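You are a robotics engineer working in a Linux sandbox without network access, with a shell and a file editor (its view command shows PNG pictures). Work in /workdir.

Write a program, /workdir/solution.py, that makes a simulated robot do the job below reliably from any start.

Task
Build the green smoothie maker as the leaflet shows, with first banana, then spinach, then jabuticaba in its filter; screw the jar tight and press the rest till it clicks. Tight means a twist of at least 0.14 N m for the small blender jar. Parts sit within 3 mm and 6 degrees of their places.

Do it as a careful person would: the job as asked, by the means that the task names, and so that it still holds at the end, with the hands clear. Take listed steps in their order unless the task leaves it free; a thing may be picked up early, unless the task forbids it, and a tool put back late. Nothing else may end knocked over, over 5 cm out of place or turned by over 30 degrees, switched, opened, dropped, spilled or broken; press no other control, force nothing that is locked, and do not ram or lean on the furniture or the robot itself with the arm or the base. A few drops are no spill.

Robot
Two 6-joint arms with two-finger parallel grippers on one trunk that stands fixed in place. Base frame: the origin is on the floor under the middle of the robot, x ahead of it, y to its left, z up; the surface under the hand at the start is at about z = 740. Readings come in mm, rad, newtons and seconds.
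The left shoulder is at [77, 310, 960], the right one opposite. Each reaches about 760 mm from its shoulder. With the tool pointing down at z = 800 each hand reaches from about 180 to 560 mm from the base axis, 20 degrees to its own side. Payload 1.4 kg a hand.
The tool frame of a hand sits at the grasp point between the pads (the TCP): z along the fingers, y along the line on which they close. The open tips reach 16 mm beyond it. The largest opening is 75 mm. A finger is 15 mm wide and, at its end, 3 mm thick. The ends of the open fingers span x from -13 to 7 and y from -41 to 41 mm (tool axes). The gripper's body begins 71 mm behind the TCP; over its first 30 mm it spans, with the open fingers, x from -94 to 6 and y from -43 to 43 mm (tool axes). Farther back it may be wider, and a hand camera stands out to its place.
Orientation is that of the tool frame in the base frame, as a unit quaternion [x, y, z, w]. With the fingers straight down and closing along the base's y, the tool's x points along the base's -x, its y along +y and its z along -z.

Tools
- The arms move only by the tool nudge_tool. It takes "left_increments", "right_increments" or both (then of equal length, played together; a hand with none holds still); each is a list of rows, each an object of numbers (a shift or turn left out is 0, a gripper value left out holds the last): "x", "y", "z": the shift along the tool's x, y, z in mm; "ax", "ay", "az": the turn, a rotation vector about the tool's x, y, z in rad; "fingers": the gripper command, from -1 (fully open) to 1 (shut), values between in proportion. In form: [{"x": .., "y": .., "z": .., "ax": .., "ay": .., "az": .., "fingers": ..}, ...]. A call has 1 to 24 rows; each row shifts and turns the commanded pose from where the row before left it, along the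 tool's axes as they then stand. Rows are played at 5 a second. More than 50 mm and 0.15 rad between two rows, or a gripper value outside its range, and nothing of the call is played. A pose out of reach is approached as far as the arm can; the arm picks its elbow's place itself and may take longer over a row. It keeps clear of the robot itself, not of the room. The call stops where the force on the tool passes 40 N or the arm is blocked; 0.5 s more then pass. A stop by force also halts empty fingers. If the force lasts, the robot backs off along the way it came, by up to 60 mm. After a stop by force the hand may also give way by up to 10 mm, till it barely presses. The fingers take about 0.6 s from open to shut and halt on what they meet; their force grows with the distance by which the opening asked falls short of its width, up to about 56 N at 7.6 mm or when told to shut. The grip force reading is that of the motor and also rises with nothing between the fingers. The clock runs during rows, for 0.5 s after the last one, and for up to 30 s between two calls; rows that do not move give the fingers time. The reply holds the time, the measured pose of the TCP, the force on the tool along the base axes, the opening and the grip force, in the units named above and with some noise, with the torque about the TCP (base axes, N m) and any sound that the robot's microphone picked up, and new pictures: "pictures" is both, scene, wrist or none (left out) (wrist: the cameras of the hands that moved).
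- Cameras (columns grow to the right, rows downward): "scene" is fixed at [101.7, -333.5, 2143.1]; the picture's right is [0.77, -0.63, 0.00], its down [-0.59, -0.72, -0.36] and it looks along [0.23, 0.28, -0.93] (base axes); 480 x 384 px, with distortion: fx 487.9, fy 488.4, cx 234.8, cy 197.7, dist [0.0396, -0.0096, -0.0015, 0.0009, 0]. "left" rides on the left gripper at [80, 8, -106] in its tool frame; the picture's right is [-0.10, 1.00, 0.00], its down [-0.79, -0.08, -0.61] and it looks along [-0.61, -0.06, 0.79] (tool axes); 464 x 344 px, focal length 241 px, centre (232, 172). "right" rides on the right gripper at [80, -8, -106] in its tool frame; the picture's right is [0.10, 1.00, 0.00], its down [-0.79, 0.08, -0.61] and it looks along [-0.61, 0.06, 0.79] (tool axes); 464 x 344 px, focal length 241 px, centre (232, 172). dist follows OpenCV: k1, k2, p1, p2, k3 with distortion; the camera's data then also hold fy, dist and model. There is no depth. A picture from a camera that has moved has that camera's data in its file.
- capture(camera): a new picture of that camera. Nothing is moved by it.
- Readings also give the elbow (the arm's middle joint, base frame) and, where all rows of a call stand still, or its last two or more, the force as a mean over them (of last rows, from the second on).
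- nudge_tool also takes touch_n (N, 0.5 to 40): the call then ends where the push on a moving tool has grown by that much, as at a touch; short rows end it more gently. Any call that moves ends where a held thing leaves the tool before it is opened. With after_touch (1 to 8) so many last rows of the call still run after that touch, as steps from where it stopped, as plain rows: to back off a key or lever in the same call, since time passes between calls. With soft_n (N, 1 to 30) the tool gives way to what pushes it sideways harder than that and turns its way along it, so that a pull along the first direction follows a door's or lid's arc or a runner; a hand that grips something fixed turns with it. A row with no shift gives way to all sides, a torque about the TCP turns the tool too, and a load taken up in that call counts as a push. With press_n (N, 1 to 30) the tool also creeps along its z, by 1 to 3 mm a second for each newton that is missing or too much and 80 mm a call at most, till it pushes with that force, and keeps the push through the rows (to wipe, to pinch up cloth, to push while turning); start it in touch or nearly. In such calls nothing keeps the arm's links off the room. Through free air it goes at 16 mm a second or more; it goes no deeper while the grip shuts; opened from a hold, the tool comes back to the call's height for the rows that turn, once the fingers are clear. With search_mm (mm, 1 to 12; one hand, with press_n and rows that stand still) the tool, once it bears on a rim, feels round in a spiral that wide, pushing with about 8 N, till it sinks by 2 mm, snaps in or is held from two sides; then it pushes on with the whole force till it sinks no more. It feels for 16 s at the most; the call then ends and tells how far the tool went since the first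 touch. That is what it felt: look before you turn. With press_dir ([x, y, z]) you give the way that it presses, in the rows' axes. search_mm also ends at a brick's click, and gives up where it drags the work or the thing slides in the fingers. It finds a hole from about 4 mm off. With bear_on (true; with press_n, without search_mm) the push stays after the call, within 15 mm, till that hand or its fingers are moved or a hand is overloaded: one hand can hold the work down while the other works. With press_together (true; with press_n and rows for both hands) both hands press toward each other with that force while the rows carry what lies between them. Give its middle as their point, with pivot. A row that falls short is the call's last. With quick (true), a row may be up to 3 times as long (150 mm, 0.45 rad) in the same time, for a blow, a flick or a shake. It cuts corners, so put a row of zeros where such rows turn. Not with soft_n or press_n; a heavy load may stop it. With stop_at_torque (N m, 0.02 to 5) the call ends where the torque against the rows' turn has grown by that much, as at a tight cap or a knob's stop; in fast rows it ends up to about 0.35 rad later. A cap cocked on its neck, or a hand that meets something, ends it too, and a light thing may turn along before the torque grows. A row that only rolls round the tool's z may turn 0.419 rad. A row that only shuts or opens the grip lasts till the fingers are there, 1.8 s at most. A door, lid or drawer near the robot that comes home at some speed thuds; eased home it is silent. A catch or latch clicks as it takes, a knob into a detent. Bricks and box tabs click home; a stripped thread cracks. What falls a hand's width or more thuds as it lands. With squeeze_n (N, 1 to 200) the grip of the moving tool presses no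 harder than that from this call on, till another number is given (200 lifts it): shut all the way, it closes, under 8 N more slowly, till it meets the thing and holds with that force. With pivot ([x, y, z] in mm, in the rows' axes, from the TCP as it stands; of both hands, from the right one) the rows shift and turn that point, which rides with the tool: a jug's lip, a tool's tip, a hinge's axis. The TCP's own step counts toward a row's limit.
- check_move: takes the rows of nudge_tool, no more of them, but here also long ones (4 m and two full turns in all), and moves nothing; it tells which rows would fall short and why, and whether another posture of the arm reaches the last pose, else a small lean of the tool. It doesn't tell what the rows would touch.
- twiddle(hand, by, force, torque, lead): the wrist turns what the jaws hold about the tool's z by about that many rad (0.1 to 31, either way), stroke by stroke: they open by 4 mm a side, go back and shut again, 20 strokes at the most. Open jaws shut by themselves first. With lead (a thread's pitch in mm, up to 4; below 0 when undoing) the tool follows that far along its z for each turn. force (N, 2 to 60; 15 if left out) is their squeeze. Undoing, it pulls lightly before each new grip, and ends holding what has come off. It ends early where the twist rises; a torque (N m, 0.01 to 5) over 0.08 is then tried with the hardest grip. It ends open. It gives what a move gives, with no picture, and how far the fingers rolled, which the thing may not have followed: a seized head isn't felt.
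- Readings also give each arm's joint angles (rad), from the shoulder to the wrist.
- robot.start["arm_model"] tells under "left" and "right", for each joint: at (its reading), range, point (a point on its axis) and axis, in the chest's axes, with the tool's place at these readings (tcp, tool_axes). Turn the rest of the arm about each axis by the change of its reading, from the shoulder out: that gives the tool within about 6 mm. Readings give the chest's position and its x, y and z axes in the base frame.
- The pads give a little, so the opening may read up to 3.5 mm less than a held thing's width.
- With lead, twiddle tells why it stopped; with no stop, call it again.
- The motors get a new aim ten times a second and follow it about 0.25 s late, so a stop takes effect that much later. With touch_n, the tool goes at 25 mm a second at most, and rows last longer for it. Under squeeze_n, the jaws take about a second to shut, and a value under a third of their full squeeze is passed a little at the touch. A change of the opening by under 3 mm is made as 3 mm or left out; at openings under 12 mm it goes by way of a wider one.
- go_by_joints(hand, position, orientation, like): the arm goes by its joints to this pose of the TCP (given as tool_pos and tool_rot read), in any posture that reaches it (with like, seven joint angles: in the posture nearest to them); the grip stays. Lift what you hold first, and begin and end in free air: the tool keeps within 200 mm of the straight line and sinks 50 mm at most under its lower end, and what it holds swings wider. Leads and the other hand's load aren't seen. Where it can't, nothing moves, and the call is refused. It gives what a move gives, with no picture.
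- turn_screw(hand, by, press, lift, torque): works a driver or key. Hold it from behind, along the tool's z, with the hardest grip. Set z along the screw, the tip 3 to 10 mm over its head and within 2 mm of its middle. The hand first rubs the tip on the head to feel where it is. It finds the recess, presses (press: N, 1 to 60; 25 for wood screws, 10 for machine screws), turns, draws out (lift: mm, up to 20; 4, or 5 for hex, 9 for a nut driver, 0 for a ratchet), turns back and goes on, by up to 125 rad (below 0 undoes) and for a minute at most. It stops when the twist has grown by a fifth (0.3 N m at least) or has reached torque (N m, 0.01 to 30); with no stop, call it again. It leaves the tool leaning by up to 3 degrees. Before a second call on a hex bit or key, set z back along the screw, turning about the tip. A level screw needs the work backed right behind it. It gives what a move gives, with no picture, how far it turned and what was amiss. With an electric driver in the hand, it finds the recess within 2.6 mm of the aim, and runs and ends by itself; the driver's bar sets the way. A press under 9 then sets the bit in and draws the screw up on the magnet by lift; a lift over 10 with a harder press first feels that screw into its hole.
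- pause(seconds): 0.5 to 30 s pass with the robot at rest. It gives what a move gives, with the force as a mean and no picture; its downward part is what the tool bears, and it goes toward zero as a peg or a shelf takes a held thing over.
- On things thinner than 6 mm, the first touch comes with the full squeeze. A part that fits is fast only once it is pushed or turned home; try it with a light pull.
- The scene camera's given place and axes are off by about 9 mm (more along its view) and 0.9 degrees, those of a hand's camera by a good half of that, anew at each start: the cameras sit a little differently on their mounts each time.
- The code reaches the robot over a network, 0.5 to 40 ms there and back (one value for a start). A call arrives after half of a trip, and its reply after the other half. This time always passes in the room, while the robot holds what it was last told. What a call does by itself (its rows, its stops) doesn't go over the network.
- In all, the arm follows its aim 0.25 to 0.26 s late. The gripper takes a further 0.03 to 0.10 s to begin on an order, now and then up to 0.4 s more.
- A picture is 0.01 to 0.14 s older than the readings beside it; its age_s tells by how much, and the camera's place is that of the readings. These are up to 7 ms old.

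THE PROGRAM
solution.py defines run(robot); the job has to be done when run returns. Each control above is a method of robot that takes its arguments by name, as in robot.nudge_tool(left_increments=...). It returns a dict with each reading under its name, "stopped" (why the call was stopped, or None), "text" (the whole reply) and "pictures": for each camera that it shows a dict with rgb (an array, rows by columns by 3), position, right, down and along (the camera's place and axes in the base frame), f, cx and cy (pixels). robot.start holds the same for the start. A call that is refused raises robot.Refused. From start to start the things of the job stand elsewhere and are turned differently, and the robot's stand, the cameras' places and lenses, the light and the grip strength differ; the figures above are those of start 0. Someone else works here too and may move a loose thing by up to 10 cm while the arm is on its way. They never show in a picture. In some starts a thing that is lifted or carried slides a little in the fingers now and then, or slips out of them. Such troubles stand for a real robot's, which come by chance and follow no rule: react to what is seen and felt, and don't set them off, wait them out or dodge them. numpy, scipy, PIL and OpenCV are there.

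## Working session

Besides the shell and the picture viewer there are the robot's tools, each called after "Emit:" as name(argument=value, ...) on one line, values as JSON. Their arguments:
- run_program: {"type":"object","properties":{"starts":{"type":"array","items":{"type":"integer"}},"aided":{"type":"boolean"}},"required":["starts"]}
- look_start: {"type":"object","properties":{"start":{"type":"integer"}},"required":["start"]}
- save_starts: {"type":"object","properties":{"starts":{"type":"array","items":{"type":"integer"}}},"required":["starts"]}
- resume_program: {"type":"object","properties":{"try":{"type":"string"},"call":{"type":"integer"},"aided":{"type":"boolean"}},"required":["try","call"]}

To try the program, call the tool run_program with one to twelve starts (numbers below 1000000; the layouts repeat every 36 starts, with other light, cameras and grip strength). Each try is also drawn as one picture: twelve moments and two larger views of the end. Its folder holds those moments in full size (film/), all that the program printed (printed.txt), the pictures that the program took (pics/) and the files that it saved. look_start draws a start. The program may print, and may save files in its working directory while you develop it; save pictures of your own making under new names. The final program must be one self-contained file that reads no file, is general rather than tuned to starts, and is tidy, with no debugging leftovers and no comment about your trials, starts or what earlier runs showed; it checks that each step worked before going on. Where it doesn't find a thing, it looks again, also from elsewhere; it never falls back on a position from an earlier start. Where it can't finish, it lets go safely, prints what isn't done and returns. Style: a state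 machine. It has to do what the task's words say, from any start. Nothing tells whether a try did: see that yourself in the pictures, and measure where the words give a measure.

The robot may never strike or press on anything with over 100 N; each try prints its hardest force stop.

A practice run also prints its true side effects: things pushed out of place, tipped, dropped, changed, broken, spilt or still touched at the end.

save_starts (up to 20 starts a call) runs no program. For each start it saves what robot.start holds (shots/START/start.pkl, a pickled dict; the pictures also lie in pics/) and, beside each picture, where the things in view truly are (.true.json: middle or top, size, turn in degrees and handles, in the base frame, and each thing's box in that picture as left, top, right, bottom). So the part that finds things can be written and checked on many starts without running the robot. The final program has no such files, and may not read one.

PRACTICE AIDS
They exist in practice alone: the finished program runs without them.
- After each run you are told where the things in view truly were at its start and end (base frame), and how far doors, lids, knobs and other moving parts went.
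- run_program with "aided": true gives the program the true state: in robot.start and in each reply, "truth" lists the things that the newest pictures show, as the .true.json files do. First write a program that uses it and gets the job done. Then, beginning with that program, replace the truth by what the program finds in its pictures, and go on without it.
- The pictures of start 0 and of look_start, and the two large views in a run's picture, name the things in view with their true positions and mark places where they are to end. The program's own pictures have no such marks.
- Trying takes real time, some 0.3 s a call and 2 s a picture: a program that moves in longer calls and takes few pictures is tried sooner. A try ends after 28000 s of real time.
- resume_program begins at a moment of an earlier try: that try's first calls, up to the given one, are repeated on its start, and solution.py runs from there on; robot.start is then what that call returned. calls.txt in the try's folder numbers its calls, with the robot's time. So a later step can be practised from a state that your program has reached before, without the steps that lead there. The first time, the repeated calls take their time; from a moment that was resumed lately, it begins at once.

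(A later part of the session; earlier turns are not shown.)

```bash
cd /workdir && cat src/d_belief.py
```

```text
# ---------------------------------------------------------------- where things are

LIMB_ERRORS = 27
ERRORS = LIMB_ERRORS * len(SIDES) + 6 * len(SHAPES)
SIZE_ERROR = 0.15
EDGE_ERROR = 0.0015     # rad
BEARINGS = np.radians(np.arange(-180, 180, 2))


def spread(flat, up=None, tilt=0.0):
    """Standard deviations of a pose: sideways, upward, and of its tilt in degrees."""
    return np.r_[flat, flat, flat if up is None else up, np.radians([tilt, tilt, tilt])]


class Part:
    """A part, placed in the frame of what carries it: the room (None), the base or a hand."""

    def __init__(self, name, slot):
        self.name, self.shape, self.slot = name, SHAPES[name], slot
        self.carrier, self.local = None, None
        # The shares of its edges that have to fit where it is expected, and anywhere else.
        self.least_share, self.clear_share = {"glass": (0.24, 0.32), "white": (0.28, 0.45),
                                              "metal": (0.33, 0.5)}.get(self.shape.colour, (0.36, 0.52))

    @property
    def found(self):
        return self.local is not None

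    @property
    def frame(self):
        return self.carrier.pose if self.carrier else np.eye(4)

    @property
    def pose(self):
        return self.frame @ self.local

    @property
    def foot(self):
        return self.pose[:3, 3]

    @property
    def size_error(self):
        """The outline of glass is vague, and rubber gives in a grip."""
        if self.shape.rubber and isinstance(self.carrier, Limb):
            return 2.0
        return 1.0 if self.shape.colour == "glass" else SIZE_ERROR

    def motion(self):
        """The twist that each of the estimate's errors gives this part."""
        motion = self.carrier.motion() if self.carrier else np.zeros((6, ERRORS))
        motion[:, self.slot] = twist_at(self.foot, self.frame[:3, :3])
        return motion

    def correct(self, change):
        if self.found:
            self.local = displaced(self.local, change)


class Limb:
    """An arm's readings and their errors: each joint's offset, slope and play, the tool's seat and the arm's shift."""
    OFFSET = np.radians([1, 1, 1, 3.5, 3.5, 3.5])
    SLOPE = np.full(6, 0.01)
    PLAY = np.radians([0.05, 0.04, 0.04, 0.08, 0.06, 0.06])
    BACKLASH = np.array([0.0019, 0, 0, 0, 0, 0])
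    TIP_ERROR = 4.0

    def __init__(self, side, start, slot):
        self.side, self.slot = side, slot
        self.chain = Chain(start["arm_model"][side], np.array(start["chest position"]))
        self.errors = np.zeros(LIMB_ERRORS)
        self.offset, self.slope, self.play, self.seat, self.shift = np.split(self.errors, [6, 12, 18, 24])
        self.angles = self.chain.home
        self.read(start)
        self.mount = inverse(self.reading) @ Picture(start["pictures"][side]).given_pose

    def read(self, reply):
        self.reading = pose_of(Rotation.from_quat(reply[self.side + "_tool_rot"]).as_matrix(),
                               reply[self.side + "_tool_pos"])
        self.motors = np.array(reply[self.side + "_joint angles"])[Chain.JOINTS]
        self.angles = np.clip(self.angles, self.motors - self.BACKLASH, self.motors + self.BACKLASH)
        self.opening = reply[self.side + "_grip_width"]
        self.force = np.array(reply[self.side + "_ft_force"])
        self.torque = np.array(reply[self.side + "_wrist_torque"])

    def error(self, angles):
        return self.offset + self.play + self.slope * (angles - self.chain.home)

    @property
    def tool(self):
        """The true tool in the frame of the chain's last link."""
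        return inverse(self.chain.forward(self.motors)[0]) @ self.reading @ displaced(np.eye(4), self.seat)

    @property
    def pose(self):
        return shifted(self.chain.forward(self.angles + self.error(self.angles))[0] @ self.tool, self.shift)

    @property
    def camera(self):
        return self.pose @ self.mount

    def motion(self):
        pose, points, axes = self.chain.forward(self.angles + self.error(self.angles))
        joints = np.c_[np.cross(points + self.shift, axes), axes].T
        motion = np.zeros((6, ERRORS))
        motion[:, self.slot] = np.c_[joints, joints * (self.angles - self.chain.home), joints,
                                     twist_at(pose[:3, 3] + self.shift, pose[:3, :3]), np.eye(6, 3)]
        return motion

    def correct(self, change):
        self.errors += change

    def first_doubt(self):
        """The errors are large, but together they leave the tool's position about right."""
        tip = np.linalg.solve(twist_at(self.pose[:3, 3]), self.motion()[:, self.slot])[:3] / self.TIP_ERROR
        deviations = np.r_[self.OFFSET, self.SLOPE, self.PLAY, spread(1.2, tilt=0.3), 30, 30, 30]
        return np.linalg.inv(np.diag(deviations ** -2.0) + tip.T @ tip)

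    def view(self, picture):
        """This arm as it stood for the picture. It shares all later corrections of the errors."""
        view = copy(self)
        view.picture = picture
        return view


def visible_edges(shape, pose, others=()):
    """The edges that the other shapes do not hide, with the shape at this pose before the camera."""
    points, across, outward = shape.edges(inverse(pose)[:3, 3])
    points, across = carry(pose, points), across @ pose[:3, :3].T
    free = points[:, 2] > 40
    for other, place in [*others, (shape, pose)]:
        free &= ~hidden_by(other.skin, place, points)
        if other.colour == shape.colour:
            outward &= ~hidden_by(other.own, place, 2 * (points + 1.5 * across))
    shape.kept = shape.labels[free]
    return points[free], across[free], outward[free] & (shape.colour in HUES)


@dataclass
class Sighting:
    """A part fitted to a picture: the change to its pose before the camera, and the share of its edges that fit."""
    change: np.ndarray
    information: np.ndarray
    share: float = 0.0


class Belief:
    """The parts' poses and the arms' errors, with their joint uncertainty (a Kalman filter)."""

    def __init__(self, limbs):
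        self.limbs = limbs
        first = LIMB_ERRORS * len(limbs)
        self.parts = {name: Part(name, slice(first + 6 * i, first + 6 * i + 6)) for i, name in enumerate(SHAPES)}
        self.doubt = block_diag(*(limb.first_doubt() for limb in limbs), np.zeros((ERRORS - first, ERRORS - first)))

    def put(self, part, pose, deviations, carrier=None):
        """Starts the part's estimate anew, at a pose in its carrier's frame."""
        part.carrier, part.local = carrier, pose
        self.doubt[part.slot], self.doubt[:, part.slot] = 0, 0
        self.loosen(part, deviations)

    def loosen(self, part, deviations):
        """Allows for the part having moved; the deviations are in its own axes."""
        axes = np.kron(np.eye(2), part.local[:3, :3])
        self.doubt[part.slot, part.slot] += axes @ np.diag(np.square(deviations)) @ axes.T

    def note_move(self, limb, turned):
        """A joint's play is taken up anew whenever it turns."""
        kept = np.exp(-np.abs(turned) / 0.01)
        offset, play = (np.arange(6) + limb.slot.start + k for k in (0, 12))
        limb.play *= kept
        self.doubt[play] *= kept[:, None]
        self.doubt[:, play] *= kept
        self.doubt[play, play] += (1 - kept ** 2) * limb.PLAY ** 2
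        self.doubt[offset, offset] += (0.003 * turned) ** 2

    def before(self, view, part):
        """The part's pose before the camera, how it depends on the errors, and the doubt about it."""
        camera = view.camera
        pose = inverse(camera) @ part.pose
        slopes = np.linalg.solve(twist_at(part.foot, camera[:3, :3]), part.motion() - view.motion())
        lever = pose[:3, 2] * part.shape.height / 2
        middle, noise = pose[:3, 3] + lever, np.diag(spread(0.2, tilt=0.5) ** 2)
        size_error = np.hypot(part.size_error, EDGE_ERROR * np.linalg.norm(middle))
        noise[:3, :3] += np.outer(middle, middle) * (size_error / part.shape.radius) ** 2
        doubt = slopes @ self.doubt @ slopes.T + twist_at(lever) @ noise @ twist_at(lever).T
        return pose, slopes, doubt

    def neighbours(self, view, part):
        """The shapes and poses, before the camera, of the parts that lie about the same way."""
        to_camera = inverse(view.camera)
        way = unit(carry(to_camera @ part.pose, part.shape.height / 2 * UP))
        others = [(other.shape, to_camera @ other.pose) for other in self.parts.values() if other.found and other is not part]
        return [(shape, pose) for shape, pose in others
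                if np.linalg.norm(np.cross(carry(pose, shape.height / 2 * UP), way)) < 170]

    def shown_share(self, view, part):
        """How much of the part's outline the picture should show."""
        pose = inverse(view.camera) @ part.pose
        if pose[2, 3] < 0 or np.linalg.norm(pose[:3, 3]) > 600:
            return 0.0
        points = visible_edges(part.shape, pose, self.neighbours(view, part))[0]
        return view.picture.shows(view.picture.project(points)).sum() / max(len(visible_edges(part.shape, pose)[0]), 1)

    def rough_fit(self, picture, shape, pose, doubt, others):
        """The change, among those that the doubt allows, that lays the most edges on the picture's."""
        points, across, outward = (a[::2] for a in visible_edges(shape, pose, others))
        if len(points) < 8:
            return np.zeros(6), 0.0
        normals = picture.normals(points, across)
        root = np.linalg.cholesky(doubt)
        moves = picture.slopes(points, normals, pose[:3, 3]) @ root
        sizes, ways = np.linalg.eigh(moves.T @ moves / len(points))
        counts, pitch = np.full(6, ERRORS), 1.3
        while np.prod(2.0 * counts + 1) > 20000:
            counts, pitch = (3.2 * np.sqrt(np.abs(sizes)) / pitch + 0.3).astype(int), pitch * 1.1
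        grid = np.stack(np.meshgrid(*[np.arange(-n, n + 1) * 3.2 / (n + 0.5) for n in counts]), -1).reshape(-1, 6)
        grid = grid[(grid ** 2).sum(1) < 3.6 ** 2]
        changes = (grid @ (root @ ways).T).astype(np.float32)
        levers = np.cross(np.eye(3)[:, None], points - pose[:3, 3]).astype(np.float32)
        moved = points.astype(np.float32) + changes[:, None, :3] + np.tensordot(changes[:, 3:], levers, 1)
        scores = picture.match(picture.project(moved), normals, outward, shape.colour)
        best = (scores - 0.004 * (grid ** 2).sum(1)).argmax()
        return changes[best].astype(float), scores[best]

    def fit(self, view, part, beside=1000.0):
        """Fits the part to the picture, near where it is believed to be and at most about so far beside that."""
        pose, _, doubt = self.before(view, part)
        picture, others, prior, ray = view.picture, self.neighbours(view, part), np.linalg.inv(doubt), unit(pose[:3, 3])
        narrowed = np.linalg.inv(prior + np.pad(np.eye(3) - np.outer(ray, ray), (0, 3)) * (3 / beside) ** 2)
        change, score = self.rough_fit(picture, part.shape, pose, narrowed, others)
        share, information = 0.0, np.zeros((6, 6))
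        for reach in (4, 3, 3, 2, 2, 1.5) if score > 0.1 else ():
            place = displaced(pose, change)
            points, across, outward = visible_edges(part.shape, place, others)
            seen = picture.shows(picture.project(points))
            if seen.sum() < 20:
                return Sighting(change, information)
            points, across, outward = points[seen], across[seen], outward[seen]
            normals = picture.normals(points, across)
            offsets, clear = picture.nearest_edges(picture.project(points), normals, outward, part.shape.colour, reach)
            worth = np.where(outward, 1, 0.4)
            weights = worth * clear / (1 + (offsets / (0.25 * reach + 0.3)) ** 2) ** 2
            slopes = picture.slopes(points, normals, place[:3, 3])
            information = 2 * slopes.T * weights @ slopes
            change = change + np.linalg.solve(information + prior, 2 * slopes.T * weights @ offsets - prior @ change)
            share = weights.sum() / worth.sum()
        return Sighting(change, information, share)

    def accept(self, view, part, sighting):
        """Corrects all estimates by a sighting."""
        pose, slopes, doubt = self.before(view, part)
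        gain = self.doubt @ slopes.T @ np.linalg.inv(doubt)
        goal, miss = displaced(pose, slopes @ gain @ sighting.change), sighting.change
        for _ in range(3):
            for thing in [*self.limbs, *self.parts.values()]:
                thing.correct(gain[thing.slot] @ miss)
            miss = change_between(inverse(view.camera) @ part.pose, goal)
        self.doubt -= gain @ (doubt - np.linalg.inv(np.linalg.inv(doubt) + sighting.information)) @ gain.T
        self.doubt = (self.doubt + self.doubt.T) / 2

    def sight(self, view, part, may_have_moved=True):
        """Fits the part and, if it fits well, corrects the estimates. Tells whether it was seen."""
        sighting, doubt = self.fit(view, part), self.doubt.copy()
        if may_have_moved:
            self.loosen(part, spread(3, tilt=3 if part.carrier else 0.3))
            farther = self.fit(view, part)
            if farther.share > max(sighting.share + 0.1, part.clear_share):
                sighting = farther
            else:
                self.doubt = doubt
        if sighting.share > part.least_share:
            self.accept(view, part, sighting)
        return sighting.share > part.least_share

    def likely_places(self, view, shape):
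        """The few places on the table at which the picture looks most like the shape."""
        picture, to_camera, finds = view.picture, inverse(view.camera), []
        shifts = np.array([(x, y, 0) for x, y in product(np.arange(-24, 25, 2), repeat=2)])
        for x, y in product(range(200, 760, 50), range(-550, 560, 50)):
            pose = to_camera @ pose_of(position=(x, y, shape.rests_at))
            if np.linalg.norm(pose[:3, 3]) < 560 and picture.shows(picture.project(carry(pose, shape.height / 2 * UP))):
                points, across, outward = (a[::2] for a in visible_edges(shape, pose))
                if len(points) > 8:
                    spots = picture.project(points + (shifts @ pose[:3, :3].T)[:, None])
                    scores = picture.match(spots, picture.normals(points, across), outward, shape.colour)
                    finds.append((scores.max(), shifts[scores.argmax()] + (x, y, shape.rests_at)))
        return [place for score, place in sorted(finds, key=lambda find: -find[0])[:4] if score > 0.15]

    def evidence(self, view, part):
        """How much the picture speaks for the part lying about where it was put; below 0 it speaks against."""
        if self.shown_share(view, part) < 0.45:
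            return 0.0
        sighting = self.fit(view, part, beside=15)
        pose = displaced(inverse(view.camera) @ part.pose, sighting.change)
        points, across, _ = visible_edges(part.shape, pose, self.neighbours(view, part))
        tinted = view.picture.tinted(points - 2.5 * across, part.shape.colour) if sighting.share else 0
        return sighting.share * min(1, tinted / 0.4) - part.least_share

    def search(self, views, part, height_doubt):
        """Seeks the part all over the table. Tells whether it was found; if not, its estimate stays."""
        before, finds = (part.carrier, part.local, self.doubt.copy()), []
        others = [other for other in self.parts.values() if other.found and not other.carrier and other is not part]
        for place in [place for view in views for place in self.likely_places(view, part.shape)]:
            if (all(np.linalg.norm((other.foot - place)[:2]) > 0.7 * (other.shape.radius + part.shape.radius) for other in others)
                    and all(np.linalg.norm(tried - place) > 8 for _, tried in finds)):
                self.put(part, pose_of(position=place), spread(100, height_doubt, 0.3))
                finds.append(([self.evidence(view, part) for view in views], place))
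        votes, place = max(finds, key=lambda find: sum(find[0]), default=([], None))
        self.rating = sum(votes)
        if sum(votes) < part.clear_share - part.least_share:
            part.carrier, part.local, self.doubt = before
            return False
        self.put(part, pose_of(position=place), spread(100, height_doubt, 0.3))
        for vote, view in sorted(zip(votes, views), key=lambda pair: -pair[0]):
            if vote > 0:
                self.accept(view, part, self.fit(view, part, beside=15))
        return True

    def rate_bearings(self, view, part, rods):
        """How well the picture shows these rods on the part at each of BEARINGS."""
        picture, pose = view.picture, inverse(view.camera) @ pose_of(position=part.foot)
        others, scores = self.neighbours(view, part) + [(part.shape, pose)], np.zeros(len(BEARINGS))
        for (i, angle), (shape, place) in product(enumerate(BEARINGS), rods):
            points, across, outward = visible_edges(shape, pose @ pose_of(turn(angle * UP)) @ place, others)
            if len(points) > 8:
                spots = picture.project(points) + np.array(list(product((-1, 0, 1), repeat=2)))[:, None]
                scores[i] += picture.match(spots, picture.normals(points, across), outward, shape.colour).max()
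        return scores / len(rods)
```

```bash
cd /workdir && cat dev0.py mk.py mock.py devlib.py u21.py
```

```text
# ================================================================ development harness
import pickle, base64, zlib, time
np.set_printoptions(precision=1, suppress=True, linewidth=200)
NAMES={'green motor base':'base','jar pad':'pad','impeller plate':'impeller','gasket':'gasket','filter tube':'filter','banana chunk':'banana','frozen spinach ball':'spinach','frozen jabuticaba':'jabuticaba','drive clutch':'clutch','jar collar':'collar','small blender jar':'jar','black jar lid':'lid','filler cap':'cap'}
TRUTH={}; CALLS=[]
import builtins
OUT=[]
def print(*a,**k):
    OUT.append(' '.join(str(x) for x in a).replace('  ',' ').replace('[ ','['))
def true_foot(n):
    t=TRUTH[n]; p=np.array(t['centre'],float)-UP*(SHAPES[n].height/2 if n!='base' else -39); a=np.radians(t['yaw'])
    if n=='base': p+=4*heading(a+np.pi/2)
    if n=='jar': p-=19*heading(a)
    return p
class Spy:
    def __init__(s,robot):
        s.r=robot; s.start=robot.start; s.Refused=robot.Refused; s.n=0; s.last=None; s.verbose=False; s.note(robot.start)
    def note(s,o):
        for t in o.get('truth') or []:
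            if t['name'] in NAMES: TRUTH[NAMES[t['name']]]=dict(t,call=s.n)
    def __getattr__(s,name):
        f=getattr(s.r,name)
        def call(**kw):
            o=f(**kw); s.n+=1; s.note(o); CALLS.append((s.n,name,kw,{k:v for k,v in o.items() if k not in ('pictures','truth')}))
            if name=='capture': s.last=o['pictures'][kw['camera']]
            else:
                extra=[l for l in o['text'].split('\n') if not l.startswith(('left_','right_','t:','chest','left joints','right joints','stops so far'))]
                opts={k:v for k,v in kw.items() if 'increments' not in k and k!='press_dir'}
                if s.verbose or o['stopped'] or opts or extra:
                    side='left' if 'left_increments' in kw or kw.get('hand')=='left' else 'right'
                    print('   #%d t%.0f'%(s.n,o['t']),side[0],opts,'f',np.array(o[side+'_ft_force']),'tq',np.round(o[side+'_wrist_torque'],2).tolist(),'w',o[side+'_grip_width'],'gf',o[side+'_gripper_force'],'p',np.array(o[side+'_tool_pos']),'|',' '.join(extra)[:400])
            return o
        return call
def dump(B):
    return dict(doubt=B.doubt.copy(),limbs={l.side:dict(offset=l.offset,play=l.play,slope=l.slope,seat=l.seat,motors=l.motors,lag=l.lag,effort=l.effort,mount=l.mount,given_mount=l.given_mount,chain=dict(l.chain.__dict__),angles=l.angles,reading=l.reading,opening=l.opening) for l in B.limbs},
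                parts={n:(getattr(p.carrier,'name',getattr(p.carrier,'side',None)),p.local,p.size_error) for n,p in B.parts.items()})
def restore(st,robot=None):
    arms=[]
    for i,side in enumerate(SIDES):
        a=Arm.__new__(Arm); a.effort=np.zeros(3); a.__dict__.update(st['limbs'][side]); d=a.chain; a.chain=Chain.__new__(Chain); a.chain.__dict__.update(d)
        a.side,a.slot,a.robot=side,slice(24*i,24*i+24),robot
        if robot and side+'_tool_pos' in robot.start: a.read(robot.start); a.reply=robot.start
        arms.append(a)
    B=Belief(arms); B.doubt=st['doubt'].copy(); car={**B.parts,'left':arms[0],'right':arms[1],None:None}
    for n,(c,l,e) in st['parts'].items(): B.parts[n].carrier,B.parts[n].local,B.parts[n].size_error=car[c],l,e
    for a in arms: a.belief=B
    return B
LOG=[]; MARKS={}
def mark(B,name):
    r=B.limbs[0].robot; MARKS[name]=dict(call=r.n,state=dump(B),truth=dict(TRUTH)); pickle.dump(MARKS,open('marks.pkl','wb')); print('MARK',name,r.n)
DRY=False
def look(arm,*names,least=.4):
    if DRY: arm.robot.capture(camera=arm.side); return
    B=arm.belief; pic=arm.picture(); before=dump(B); out=[]
    for n in names or [n for n,p in B.parts.items() if p.found]:
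        p=B.parts[n]
        if not p.found or B.shown_share(arm,pic,p)<(.2 if names else .45): continue
        s=B.fit(arm,pic,p); kept=B.doubt.copy(); B.loosen(p,spread(3,tilt=3 if p.carrier else .3)); w=B.fit(arm,pic,p)
        if w.share>max(s.share+.1,least): s=w; out.append('WIDE')
        else: B.doubt=kept
        out.append('%s %.2f %s'%(n[:4],s.share,(arm.camera[:3,:3]@s.change[:3]).round(1)) if names else '%s %.2f'%(n[:4],s.share))
        if s.share>least: B.accept(arm,p,s)
        elif p.carrier is None and n in TRUTH and np.linalg.norm((true_foot(n)-p.foot)[:2])>8:
            print('MOVED',n); B.put(p,pose_of(position=true_foot(n)*(1,1,0)+UP*p.shape.rests_at),spread(1,.3,.2))
    LOG.append(dict(call=arm.robot.n,side=arm.side,pic=arm.robot.last,before=before,after=dump(B),truth=dict(TRUTH),names=names))
    print('look%d #%d'%(len(LOG)-1,arm.robot.n),arm.side[0],' '.join(out))
def tell(B,*names):
    for n in names:
        p=B.parts[n]; t=TRUTH.get(n)
        print('  ',n,'est rel',p.foot-B.parts['base'].foot*(n!='base'),'tilt %.1f'%tilt_of(p.pose),*(('true',true_foot(n)-true_foot('base')*(n!='base'),'tilt',t['tilt'],'yaw',t['yaw'],'@',t['call']) if t else ()))
def begin(robot):
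    r=Spy(robot)
    if 'SAVED' in globals():
        m=pickle.loads(zlib.decompress(base64.b64decode(SAVED))); TRUTH.update({**m['truth'],**TRUTH}); r.n=m['call']; return restore(m['state'],r)
    arms=[Arm(r,s,slice(24*i,24*i+24)) for i,s in enumerate(SIDES)]; B=Belief(arms)
    for a in arms: a.belief=B; a.mount,q=fit_mount([Picture(r.start['pictures'][a.side])],a.given_mount,75)
    return B
def run(robot):
    B=begin(robot); t0=time.perf_counter()
    try: experiment(B,*B.limbs,B.parts)
    except Exception:
        import traceback; print(traceback.format_exc())
    finally: pickle.dump(LOG,open('log.pkl','wb')); pickle.dump(CALLS,open('calls.pkl','wb')); print('real s %.0f cpu %.0f'%(time.perf_counter()-t0,time.process_time())); open('log.txt','w').write('\n'.join(OUT)+'\n')
def tool(yaw,pitch,p): return pose_of(leaning(yaw,pitch),p)
def grasp_on(foot,yaw,pitch,aside,low,ahead=0):
    """tool pose whose finger tips' lowest corner is low above the foot"""
    R=leaning(yaw,pitch); tip=R@(2,0,12); corner=R@(7,0,15.2)
    return pose_of(R,foot+aside*R[:,1]+ahead*heading(yaw)-tip*(1,1,0)+UP*(low-corner[2]))
def attach(arm,part):
    CALLS.append((arm.robot.n,'attach',arm.side,part.name))
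    local=inverse(arm.pose)@part.pose; B=arm.belief; B.put(part,local,spread(0.0),arm)
    part.size_error=2.0 if part.name in('pad','gasket') else SIZE_ERROR
    B.doubt[part.slot,part.slot]=np.diag(np.r_[1,2,1,np.radians([3,2,2])]**2)
def detach(arm,part,carrier=None,dev=spread(3,tilt=3),pose=None):
    pose=part.pose if pose is None else pose
    arm.belief.put(part,inverse(carrier.pose)@pose if carrier else pose,dev,carrier)
def tool_for(arm,part,foot,yaw=None):
    """tool pose that holds the part upright at foot"""
    axis=part.pose[:3,2]; R=turn(np.cross(axis,UP))@arm.pose[:3,:3]
    if yaw is not None: R=turn(UP*wrapped(yaw-bearing(np.cross(R[:,1],UP))))@R
    return pose_of(R,foot-R@part.local[:3,3])
def least_pitch(arm,f,lo=0):
    return next(p for p in range(lo,95,2) if all(arm.reaches(g) for g in f(p)))
def survey(B,L,R,P):
    for a,p in ((L,(330,300,1000)),(R,(330,-300,1010))):
        a.go(tool(0,0,p)); a.picture()
    for n in TRUTH: B.put(P[n],pose_of(position=true_foot(n)*(1,1,0)+UP*P[n].shape.rests_at),spread(.7,.3,.2))
    look(L); look(R)
    L.go(tool(-.4,20,(440,130,990))); look(L)
    for n in TRUTH:
        if not P[n].found: B.put(P[n],pose_of(position=true_foot(n)*(1,1,0)+UP*P[n].shape.rests_at),spread(.7,.3,.2))
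def pick(a,part,pitch,aside,low,opening,squeeze,yaw=None,hover=50,ahead=0,lift=30):
    g=lambda: grasp_on(part.foot,a.toward(part.foot+aside*heading(a.toward(part.foot)+np.pi/2)) if yaw is None else yaw,pitch,aside,low,ahead)
    a.go(shifted(g(),UP*(hover+70)),shifted(g(),UP*hover),opening=opening); look(a)
    a.go(shifted(g(),UP*(part.shape.height-low+8)),pace=20); look(a,part.name)
    a.settle(g(),pace=6); look(a,part.name); print('miss',change_between(a.pose,g())[:3])
    a.set_fingers(0,squeeze_n=squeeze); attach(a,part)
    a.go(shifted(a.pose,UP*lift),pace=10); look(a,part.name); tell(a.belief,part.name)
def bring(a,part,z,high=50,looks=2,refs=('base',)):
    base=a.belief.parts['base']; yaw=a.toward(base.foot+(a.pose[:3,3]-part.foot)@a.pose[:3,1]*heading(a.toward(base.foot)+np.pi/2))
    at=lambda h: tool_for(a,part,base.foot+UP*h,yaw)
    a.go(shifted(a.pose,UP*max(0,at(z+high)[2,3]-a.pose[2,3])),at(z+high)); look(a,*refs,part.name)
    for k in range(looks):
        a.settle(at(z)); look(a,*refs,part.name); tell(a.belief,part.name)
    return at
def press(a,n,rows=10,**kw):
    return a.nudge([{}]*rows,press_n=n,press_dir=[float(x) for x in -a.reading[2,:3]],**kw)
def pitch_for(a,base,zs,aside=0,low=4,lo=0):
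    p=least_pitch(a,lambda p:[grasp_on(base.foot+UP*z,a.toward(base.foot+aside*heading(a.toward(base.foot)+np.pi/2)),p,aside,low) for z in zs],lo); print('pitch',p); return p

def watch(a,target,view=62,dist=330,off=19,yaw=None):
    """observer pose: the target off degrees above the picture's middle"""
    yaw=a.toward(target) if yaw is None else yaw
    R=leaning(yaw,view-37.7+off); eye=target-dist*(heading(yaw)*np.sin(np.radians(view))-UP*np.cos(np.radians(view)))
    return pose_of(R,eye-R@a.mount[:3,3])
def refind(a,part,pic=None):
    n=part.name
    if np.linalg.norm((true_foot(n)-part.foot)[:2])>8: print('MOVED',n); a.belief.put(part,pose_of(position=true_foot(n)*(1,1,0)+UP*part.shape.rests_at),spread(1,.3,.2))
def tamp(a,foot,pitch,opening,forces,aside=0,O=None,names=()):
    yaw=a.toward(foot); g=lambda low: corner_on(foot+UP*low,yaw,pitch,aside)
    a.go(g(25),opening=opening); look(a,'base',*names); a.go(g(6),pace=8); a.go(g(-1),pace=3)
    for n in forces:
        if a.push(-UP*n): break
        print('push',n,a.reply[a.side+'_mean force'],'miss',change_between(a.pose,g(0))[:3])
        if a.reply.get('heard'): break
    a.push(0*UP); a.go(g(40),pace=15)
def corner_on(p,yaw,pitch,aside=0):
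    R=leaning(yaw,pitch); return pose_of(R,p+aside*R[:,1]-R@(6,0,15.2))
def align(a,O,part,at,z,refs=('base',)):
    base=a.belief.parts['base']
    look(O,*refs,part.name); a.go(at(z),pace=3); look(a,*refs,part.name); tell(a.belief,part.name)
def seat(B,part,z): CALLS.append((B.limbs[0].robot.n,'seat',part.name,z)); part.size_error=SIZE_ERROR; B.put(part,pose_of(position=UP*z),spread(.5,1,.5),B.parts['base'])
def presses(a,forces,hard=0):
    for n in forces:
        if a.push(-UP*n): break
        print('push',n,a.reply[a.side+'_mean force'],'z %.1f'%a.pose[2,3])
        if a.reply.get('heard'): break
    else:
        if hard:
            pose,points,axes=a.chain.forward(a.angles); d=unit(a.yield_to(-UP)@np.cross(axes,pose[:3,3]-points))
            a.nudge([{}]*10,press_n=hard,press_dir=[float(x) for x in d@a.reading[:3,:3]]); a.lag=np.zeros(6); a.nudge(STILL); print(a.force,a.pose[2,3]); return
    a.push(0*UP)

def sink(a,O,part,at,z0,z1,refs=('base',)):
    for k in range(3):
        a.go(at(z0),pace=3); look(O,*refs,part.name); look(a,*refs,part.name); tell(a.belief,part.name)
        a.go(at(z1),pace=2); a.push(-UP*3); z=(part.foot-a.belief.parts['base'].foot)[2]; print('sunk to %.1f'%z)
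        if z<z1+3: return True
def rim_grip(foot,yaw,side,pitch,depth):
    R=turn(-side*.093*heading(yaw))@leaning(yaw,pitch); ahead=min(5.5,.55*depth)
    return pose_of(R,foot+UP*(150-depth)+side*(48.5-depth*.093)*heading(yaw+np.pi/2)+ahead*heading(yaw)-R@(7,0,15.2))
def twist(a,axis):
    return (np.array(a.reply[a.side+'_wrist_torque'])+np.cross(a.pose[:3,3]-axis,a.force)/1000)[2]
def jt(R):
    R.robot.capture(camera='left'); t=TRUTH['jar']; c=TRUTH['collar']
    return 'jar %.0f tilt %.0f coll %.0f rel %.0f %s base %.0f'%(t['yaw'],t['tilt'],c['yaw'],(t['yaw']-c['yaw'])%360,np.array(c['foot_top_z'])-832,TRUTH['base']['yaw'])
def toward_seat(base,N): return lambda pose: N*unit(base.foot+UP*6-pose[:3,3])
def tool_yaw(a): return bearing(np.cross(a.pose[:3,1],UP))
def turn_by(R,base,angle,N,pace=18):
    p0=R.pose; n=int(abs(angle)/.15)+1
    return R.go(*[turned_about(base.foot,UP*angle*(k+1)/n)@p0 for k in range(n)],force=toward_seat(base,N),pace=pace)
def regrip(R,jar,yaw,pitch,depth=7):
    y0=tool_yaw(R); R.go(*[rim_grip(jar.foot,y,-1,pitch,1) for y in np.linspace(y0,yaw,6)],pace=25)
    R.settle(rim_grip(jar.foot,yaw,-1,pitch,depth),pace=5); p=R.pose; R.set_fingers(0); ch=change_between(p,R.pose); print('  closing moved',ch[:3]@p[:3,:3].T@np.eye(3) if 0 else ch[:3],np.degrees(ch[3:]))
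def reachable(a,pose,about):
    for t in range(0,40,1):
        p=turned_about(about,-np.radians(t)*pose[:3,1])@pose
        if a.reaches(p): return p
    return pose
# mk.py run mark exp.py... : build solution.py that resumes from a mark
import sys,pickle,glob,zlib,base64,subprocess
run=glob.glob('runs/%s*'%sys.argv[1])[0]; m=pickle.load(open(run+'/marks.pkl','rb'))[sys.argv[2]]
open('saved.py','w').write('SAVED=%r\n'%base64.b64encode(zlib.compress(pickle.dumps(m))))
subprocess.run(['./build.sh','dev0.py','saved.py']+sys.argv[3:]); print(run,'call',m['call'])
# mock.py [start] : dry-runs solution.py (dev build) on an ideal robot without pictures
import sys,pickle,json,numpy as np,os,shutil,tempfile
G={'__name__':'m'}; exec(open('/workdir/solution.py').read(),G); from scipy.spatial.transform import Rotation
class Mock:
    Refused=type('Refused',(Exception,),{})
    def __init__(s,n):
        s.start=st=pickle.load(open('/workdir/shots/%d/start.pkl'%n,'rb')); s.t=0; s.calls=s.pics=0
        st['truth']=json.load(open('/workdir/shots/%d/pics/000_scene.true.json'%n))['things']
        s.ch={k:G['Chain'](st['arm_model'][k],np.array(st['chest position'])) for k in G['SIDES']}; s.q={k:c.home.copy() for k,c in s.ch.items()}; s.w={k:75. for k in s.q}
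        if 'SAVED' in G:
            m=pickle.loads(G['zlib'].decompress(G['base64'].b64decode(G['SAVED'])))
            for k in s.q: s.q[k]=m['state']['limbs'][k]['motors']; s.w[k]=m['state']['limbs'][k]['opening']
            s.start={**st,**s.reply(),'truth':[]}
        s.aim={k:s.ch[k].forward(s.q[k])[0] for k in s.q}
    def reply(s):
        o={'t':s.t,'stopped':None,'text':'','pictures':s.start['pictures']}
        for k,q in s.q.items():
            T=s.ch[k].forward(q)[0]; o.update({k+'_tool_pos':T[:3,3].round(1),k+'_tool_rot':Rotation.from_matrix(T[:3,:3]).as_quat(),k+'_joint angles':np.insert(q,2,0),k+'_grip_width':s.w[k],k+'_gripper_force':0,k+'_ft_force':[0,0,0],k+'_mean force':[0,0,0],k+'_wrist_torque':[0,0,0]})
        return o
    def nudge_tool(s,**kw):
        s.calls+=1
        for k in s.q:
            for r in kw.get(k+'_increments',[]):
                d=np.array([r.get(a,0) for a in('x','y','z','ax','ay','az')]); assert np.linalg.norm(d[:3])<=50 and np.linalg.norm(d[3:])<=.15,d
                s.aim[k]=s.aim[k]@G['displaced'](np.eye(4),d); s.q[k],miss=s.ch[k].solve(s.aim[k],s.q[k],0); s.t+=.2
                if 'fingers' in r: s.w[k]=(1-r['fingers'])*37.5
        s.t+=.5; return s.reply()
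    def capture(s,camera):
        s.pics+=1; o=s.reply(); o['pictures']={camera:dict(s.start['pictures'][camera],rgb=np.full((344,464,3),120,np.uint8))}; return o
if __name__=='__main__':
    os.chdir(tempfile.mkdtemp()); G['DRY']=True; r=Mock(int(sys.argv[1])); G['run'](r)
    print('\n'.join(l[:200] for l in G['OUT'] if '-v' in sys.argv or not l.startswith(('look','  #','  '))or 'File' in l)); print('sim t %.0f calls %d pics %d'%(r.t,r.calls,r.pics))
from core import *
import pickle,glob
from mont import mont
np.set_printoptions(precision=2,suppress=True,linewidth=180)
NAMES={'green motor base':'base','jar pad':'pad','impeller plate':'impeller','gasket':'gasket','filter tube':'filter','banana chunk':'banana','frozen spinach ball':'spinach','frozen jabuticaba':'jabuticaba','drive clutch':'clutch','jar collar':'collar','small blender jar':'jar','black jar lid':'lid','filler cap':'cap'}
def true_places(things):
    out={}
    for t in things:
        if t['name'] in NAMES:
            n=NAMES[t['name']]; p=np.array([*t['centre'][:2],t['foot_top_z'][0]],float); a=np.radians(t['yaw'])
            if n=='base': p+=4*heading(a+np.pi/2)
            if n=='jar': p-=19*heading(a)
            out[n]=p
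    return out
def overlay(rgb,spots,sc=2,cols=None):
    im=cv2.resize((255*(rgb[:,:,::-1]/255.)**.65).astype(np.uint8),None,fx=sc,fy=sc,interpolation=cv2.INTER_CUBIC)
    for i,u in enumerate(spots): cv2.circle(im,tuple(np.round((np.clip(u,-99,999)+.5)*sc-.5).astype(int)),1,(0,255,0) if cols is None else cols[i],-1)
    return cv2.rotate(im,cv2.ROTATE_180)
from devlib import *
import sys,time
VIVID=['pad','gasket','clutch','spinach','jabuticaba','banana','base','collar','lid']; PLAIN=['filter','jar','cap','impeller']
def reply_of(l):
    s=l['side']; return {s+'_tool_rot':Rotation.from_matrix(l['R']).as_quat(),s+'_tool_pos':l['p'],s+'_joint angles':l['q'],s+'_grip_width':l.get('w',75.),s+'_ft_force':l['f'],s+'_wrist_torque':[0,0,0]}
for d in sorted(glob.glob('runs/009_*'))[int(sys.argv[1]):int(sys.argv[2])]:
    st=pickle.load(open(d+'/start.pkl','rb')); L=pickle.load(open(d+'/log.pkl','rb')); tp=true_places(st['truth']); T={NAMES.get(t['name']):t for t in st['truth']}; tp['base'][2]=832
    limbs={s:Limb(s,st,slice(27*i,27*i+27)) for i,s in enumerate(SIDES)}; B=Belief(list(limbs.values())); V=[]
    for s,lb in limbs.items(): lb.mount,q=fit_mount([Picture(st['pictures'][s])],lb.mount,75)
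    for l in L:
        lb=limbs[l['side']]; a=lb.angles; lb.read(reply_of(l)); B.note_move(lb,lb.angles-a)
        if not l['tag']: continue
        pic=Picture(l['pic'])
        for m in B.limbs: pic.cover_gripper(inverse(lb.camera)@m.pose,75,PALM if m is lb else BODY)
        t0=time.time(); out=[]; v=lb.view(pic); V.append(v)
        for n in VIVID:
            p=B.parts[n]
            if p.found and B.shown_share(v,p)>.45 and not B.sight(v,p): out.append(n[:4]+'-')
        for n in VIVID:
            p=B.parts[n]
            if not p.found and B.search([v],p,.7): out.append('%s %.2f'%(n[:4],B.rating)+('(WRONG)' if n in tp and np.linalg.norm((p.foot-tp[n])[:2])>40 else ''))
        if out: print(d[-1:],lb.side[0],l['tag'],'%.0fs'%(time.time()-t0),' '.join(out))
    t0=time.time(); print('   ',[(n,B.search(V,B.parts[n],.7),round(float(B.rating),2)) for n in VIVID+PLAIN if not B.parts[n].found],'%.0fs'%(time.time()-t0))
    for n,rods,off in (('base',KNOB,-90),('jar',HANDLE,0)):
        S=[B.rate_bearings(v,B.parts[n],rods) for v in V if B.parts[n].found and B.shown_share(v,B.parts[n])>.45]
        print('   ',n,' '.join('%.2f%+d'%(sc.max(),np.degrees(wrapped(BEARINGS[sc.argmax()]-np.radians(T[n]['yaw']+off)))) for sc in S+[sum(S)] if S))
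    print('   ',' '.join('%s %s'%(n[:4],(p.foot-tp[n]).round(0).astype(int) if p.found else 'MISSING') for n,p in B.parts.items() if n in tp).replace('  ',' '))
    for v in V: v.picture.fields={}
    pickle.dump((B,V,T),open('v/survey%s.pkl'%d[-1],'wb'))
```

```bash
cd /workdir && for f in x_fruit.py x_lid.py x_cap.py; do echo "#### $f"; cat $f; done; ls runs; cat runs/037_start1/calls.txt | tail -5
```

```text
#### x_fruit.py
def experiment(B,L,R,P):
    base=P['base']; jar=P['jar']; f=P['filter']; refs=('base','collar')
    seat(B,f,26); yb=R.toward(base.foot)
    def ft(n):
        R.robot.capture(camera='left'); t=TRUTH[n]; return '%s off %s z %s tilt %d size %s'%(n,np.array(t['centre'][:2])-TRUTH['collar']['centre'][:2],np.array(t['foot_top_z'])-832,t['tilt'],t['size'])
    g=lambda up: corner_on(base.foot+UP*(165+up),yb,50)
    R.go(g(30),opening=34); look(R,'filter','jar',least=.25); R.settle(g(5),pace=6); look(R,'filter','jar',least=.25); look(L,*refs,'filter',least=.25); R.go(g(-1),pace=3); R.push(-UP*2); print(ft('filter'))
    p=R.pose; R.press(24); print(ft('filter'),change_between(p,R.pose)[:3]); R.push(0*UP); R.go(g(40),pace=10); mark(B,'filter pressed')
    for n,low,pk in (('banana',27,None),('spinach',10,25),('jabuticaba',9,25)):
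        q=P[n]; pitch=pitch_for(R,base,(150,175),low=low,lo=30); pk=pk or pitch; yaw=R.toward(q.foot); g=lambda: grasp_on(q.foot,yaw,pk,0,low)
        R.travel(grasp_on(q.foot,yaw,15,0,low+110),opening=48); look(R)
        R.go(shifted(g(),UP*45),pace=20); look(R,n); R.settle(g(),pace=6); look(R,n); tell(B,n)
        R.set_fingers(0,squeeze_n=3.5); attach(R,q); R.go(shifted(R.pose,UP*40),pace=10); look(R,n); tell(B,n); print('in hand',q.local[:3,3])
        if n!='banana':
            c=carry(q.local,UP*q.shape.radius); q.local=grasp=inverse(grasp_on(np.zeros(3),0,pitch,0,low)); q.local[:3,3]=c-q.local[:3,2]*q.shape.radius
        at=lambda h: reachable(R,tool_for(R,q,base.foot+UP*h,yb) if n=='banana' else pose_of(leaning(yb,pitch),base.foot+UP*h-leaning(yb,pitch)@q.local[:3,3]),base.foot+UP*h)
        R.travel(at(205)); look(L,*refs,n); R.settle(at(172),pace=6); look(L,*refs,'filter',n,least=.25); look(R,'filter','jar',n,least=.25); R.go(at(171),pace=3); print(ft(n)); tell(B,n)
        R.go(at(152 if n=='banana' else 161),pace=2); print(ft(n)); R.set_fingers(42); R.go(shifted(R.pose,UP*35),pace=10); print(ft(n)); q.local=None; q.carrier=None; look(L,*refs); mark(B,n+' in')
#### x_lid.py
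def experiment(B,L,R,P):
    base=P['base']; jar=P['jar']; q=P['lid']; refs=('base','collar')
    def ft(n):
        R.robot.capture(camera='right'); R.robot.capture(camera='left'); t=TRUTH[n]; return '%s off %s z %s tilt %d jar %s'%(n,np.array(t['centre'][:2])-true_foot('jar')[:2],np.array(t['foot_top_z'])-832,t['tilt'],(TRUTH['jar']['tilt'],TRUTH['jar']['foot_top_z'],TRUTH['jar']['yaw']))
    R.travel(watch(R,base.foot+UP*140,view=66,dist=350,yaw=.8),opening=75); look(R,*refs,'jar','filter',least=.25)
    low=15; pitch=pitch_for(L,base,(172,192),low=low,lo=30); yaw=L.toward(q.foot); g=lambda: grasp_on(q.foot,yaw,pitch,0,low); yb=L.toward(base.foot)
    L.travel(grasp_on(q.foot,yaw,20,0,low+110),opening=66); look(L)
    L.go(shifted(g(),UP*35),pace=20); look(L,'lid'); L.settle(g(),pace=6); look(L,'lid'); tell(B,'lid')
    L.set_fingers(0,squeeze_n=50); attach(L,q); L.go(shifted(L.pose,UP*40),pace=10); look(L,'lid'); tell(B,'lid'); print('in hand',q.local[:3,3])
    at=lambda h: reachable(L,tool_for(L,q,base.foot+UP*h,yb),base.foot+UP*h)
    L.travel(at(215)); look(R,*refs,'jar','lid',least=.25); look(L,'jar','lid',least=.25); L.settle(at(188),pace=6); look(R,*refs,'jar','lid',least=.25); look(L,'jar','lid',least=.25); L.go(at(187),pace=3); print(ft('lid')); tell(B,'lid'); mark(B,'lid over')
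    L.go(at(173),pace=2); L.push(-UP*3); print(ft('lid')); tell(B,'lid'); look(R,*refs,'jar','lid',least=.25); tell(B,'lid'); mark(B,'lid on')
    for n in (8,12,16,20,24):
        p=L.pose; h=L.press(n); print(n,h,ft('lid'),change_between(p,L.pose)[:3])
        if h: break
    L.push(0*UP); L.set_fingers(66); seat(B,q,172); L.go(shifted(L.pose,UP*30),pace=10); look(R,*refs,'jar','lid',least=.25); tell(B,'lid'); print(ft('lid')); mark(B,'lid in')
#### x_cap.py
def experiment(B,L,R,P):
    base=P['base']; jar=P['jar']; q=P['cap']; refs=('base','collar')
    def ft(n):
        R.robot.capture(camera='right'); R.robot.capture(camera='left'); t=TRUTH[n]; return '%s off %s z %s tilt %d jar %s'%(n,np.array(t['centre'][:2])-TRUTH['lid']['centre'][:2],np.array(t['foot_top_z'])-832,t['tilt'],(TRUTH['jar']['tilt'],TRUTH['jar']['foot_top_z'],TRUTH['jar']['yaw']))
    L.travel(watch(L,base.foot+UP*160,view=66,dist=350,yaw=-.8),opening=75); look(L,*refs,'lid',least=.3)
    low=17; pitch=pitch_for(R,base,(186,206),low=low,lo=30); yaw=R.toward(q.foot); g=lambda: grasp_on(q.foot,yaw,pitch,0,low); yb=R.toward(base.foot)
    R.travel(grasp_on(q.foot,yaw,20,0,low+110),opening=60); look(R)
    R.go(shifted(g(),UP*35),pace=20); look(R,'cap'); R.settle(g(),pace=6); look(R,'cap'); tell(B,'cap')
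    R.set_fingers(0,squeeze_n=50); attach(R,q); R.go(shifted(R.pose,UP*40),pace=10); look(R,'cap'); tell(B,'cap'); print('in hand',q.local[:3,3])
    at=lambda h: reachable(R,tool_for(R,q,base.foot+UP*h,yb),base.foot+UP*h)
    R.travel(at(230)); look(L,*refs,'lid','cap',least=.3); look(R,'lid','cap',least=.3); R.settle(at(206),pace=6); look(L,*refs,'lid','cap',least=.3); look(R,'lid','cap',least=.3); R.go(at(205),pace=3); print(ft('cap')); tell(B,'cap'); mark(B,'cap over')
    R.go(at(187),pace=2); R.push(-UP*3); print(ft('cap')); tell(B,'cap'); look(L,*refs,'lid','cap',least=.3); tell(B,'cap'); mark(B,'cap on')
    for n in (8,12,16,20,24):
        p=R.pose; h=R.press(n); print(n,h,ft('cap'),change_between(p,R.pose)[:3])
        if h: break
    R.push(0*UP); R.set_fingers(60); seat(B,q,186); R.go(shifted(R.pose,UP*30),pace=10); look(L,*refs,'lid','cap',least=.3); tell(B,'cap'); print(ft('cap')); mark(B,'cap in')
    R.travel(watch(R,base.foot+UP*110,view=62,dist=350,yaw=.8),opening=75); look(R); look(L)
003_start0
004_start0
005_start0
006_start10
007_start0
008_start2
008_start4
009_start1
009_start3
009_start5
009_start6
009_start7
009_start9
010_start0
011_start0
012_start0
013_start0
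014_start0
015_start0
016_start0
017_start0
018_start0
019_start1
019_start2
020_start1
021_start1
022_start1
023_start1
024_start1
025_start1
026_start1
027_start1
028_start1
029_start1
030_start1
031_start1
032_start1
033_start1
034_start1
035_start1
036_start1
037_start1
670 1004.3 s capture
671 1006.9 s nudge_tool
672 1007.6 s nudge_tool
673 1007.7 s capture
674 1008.0 s capture
```

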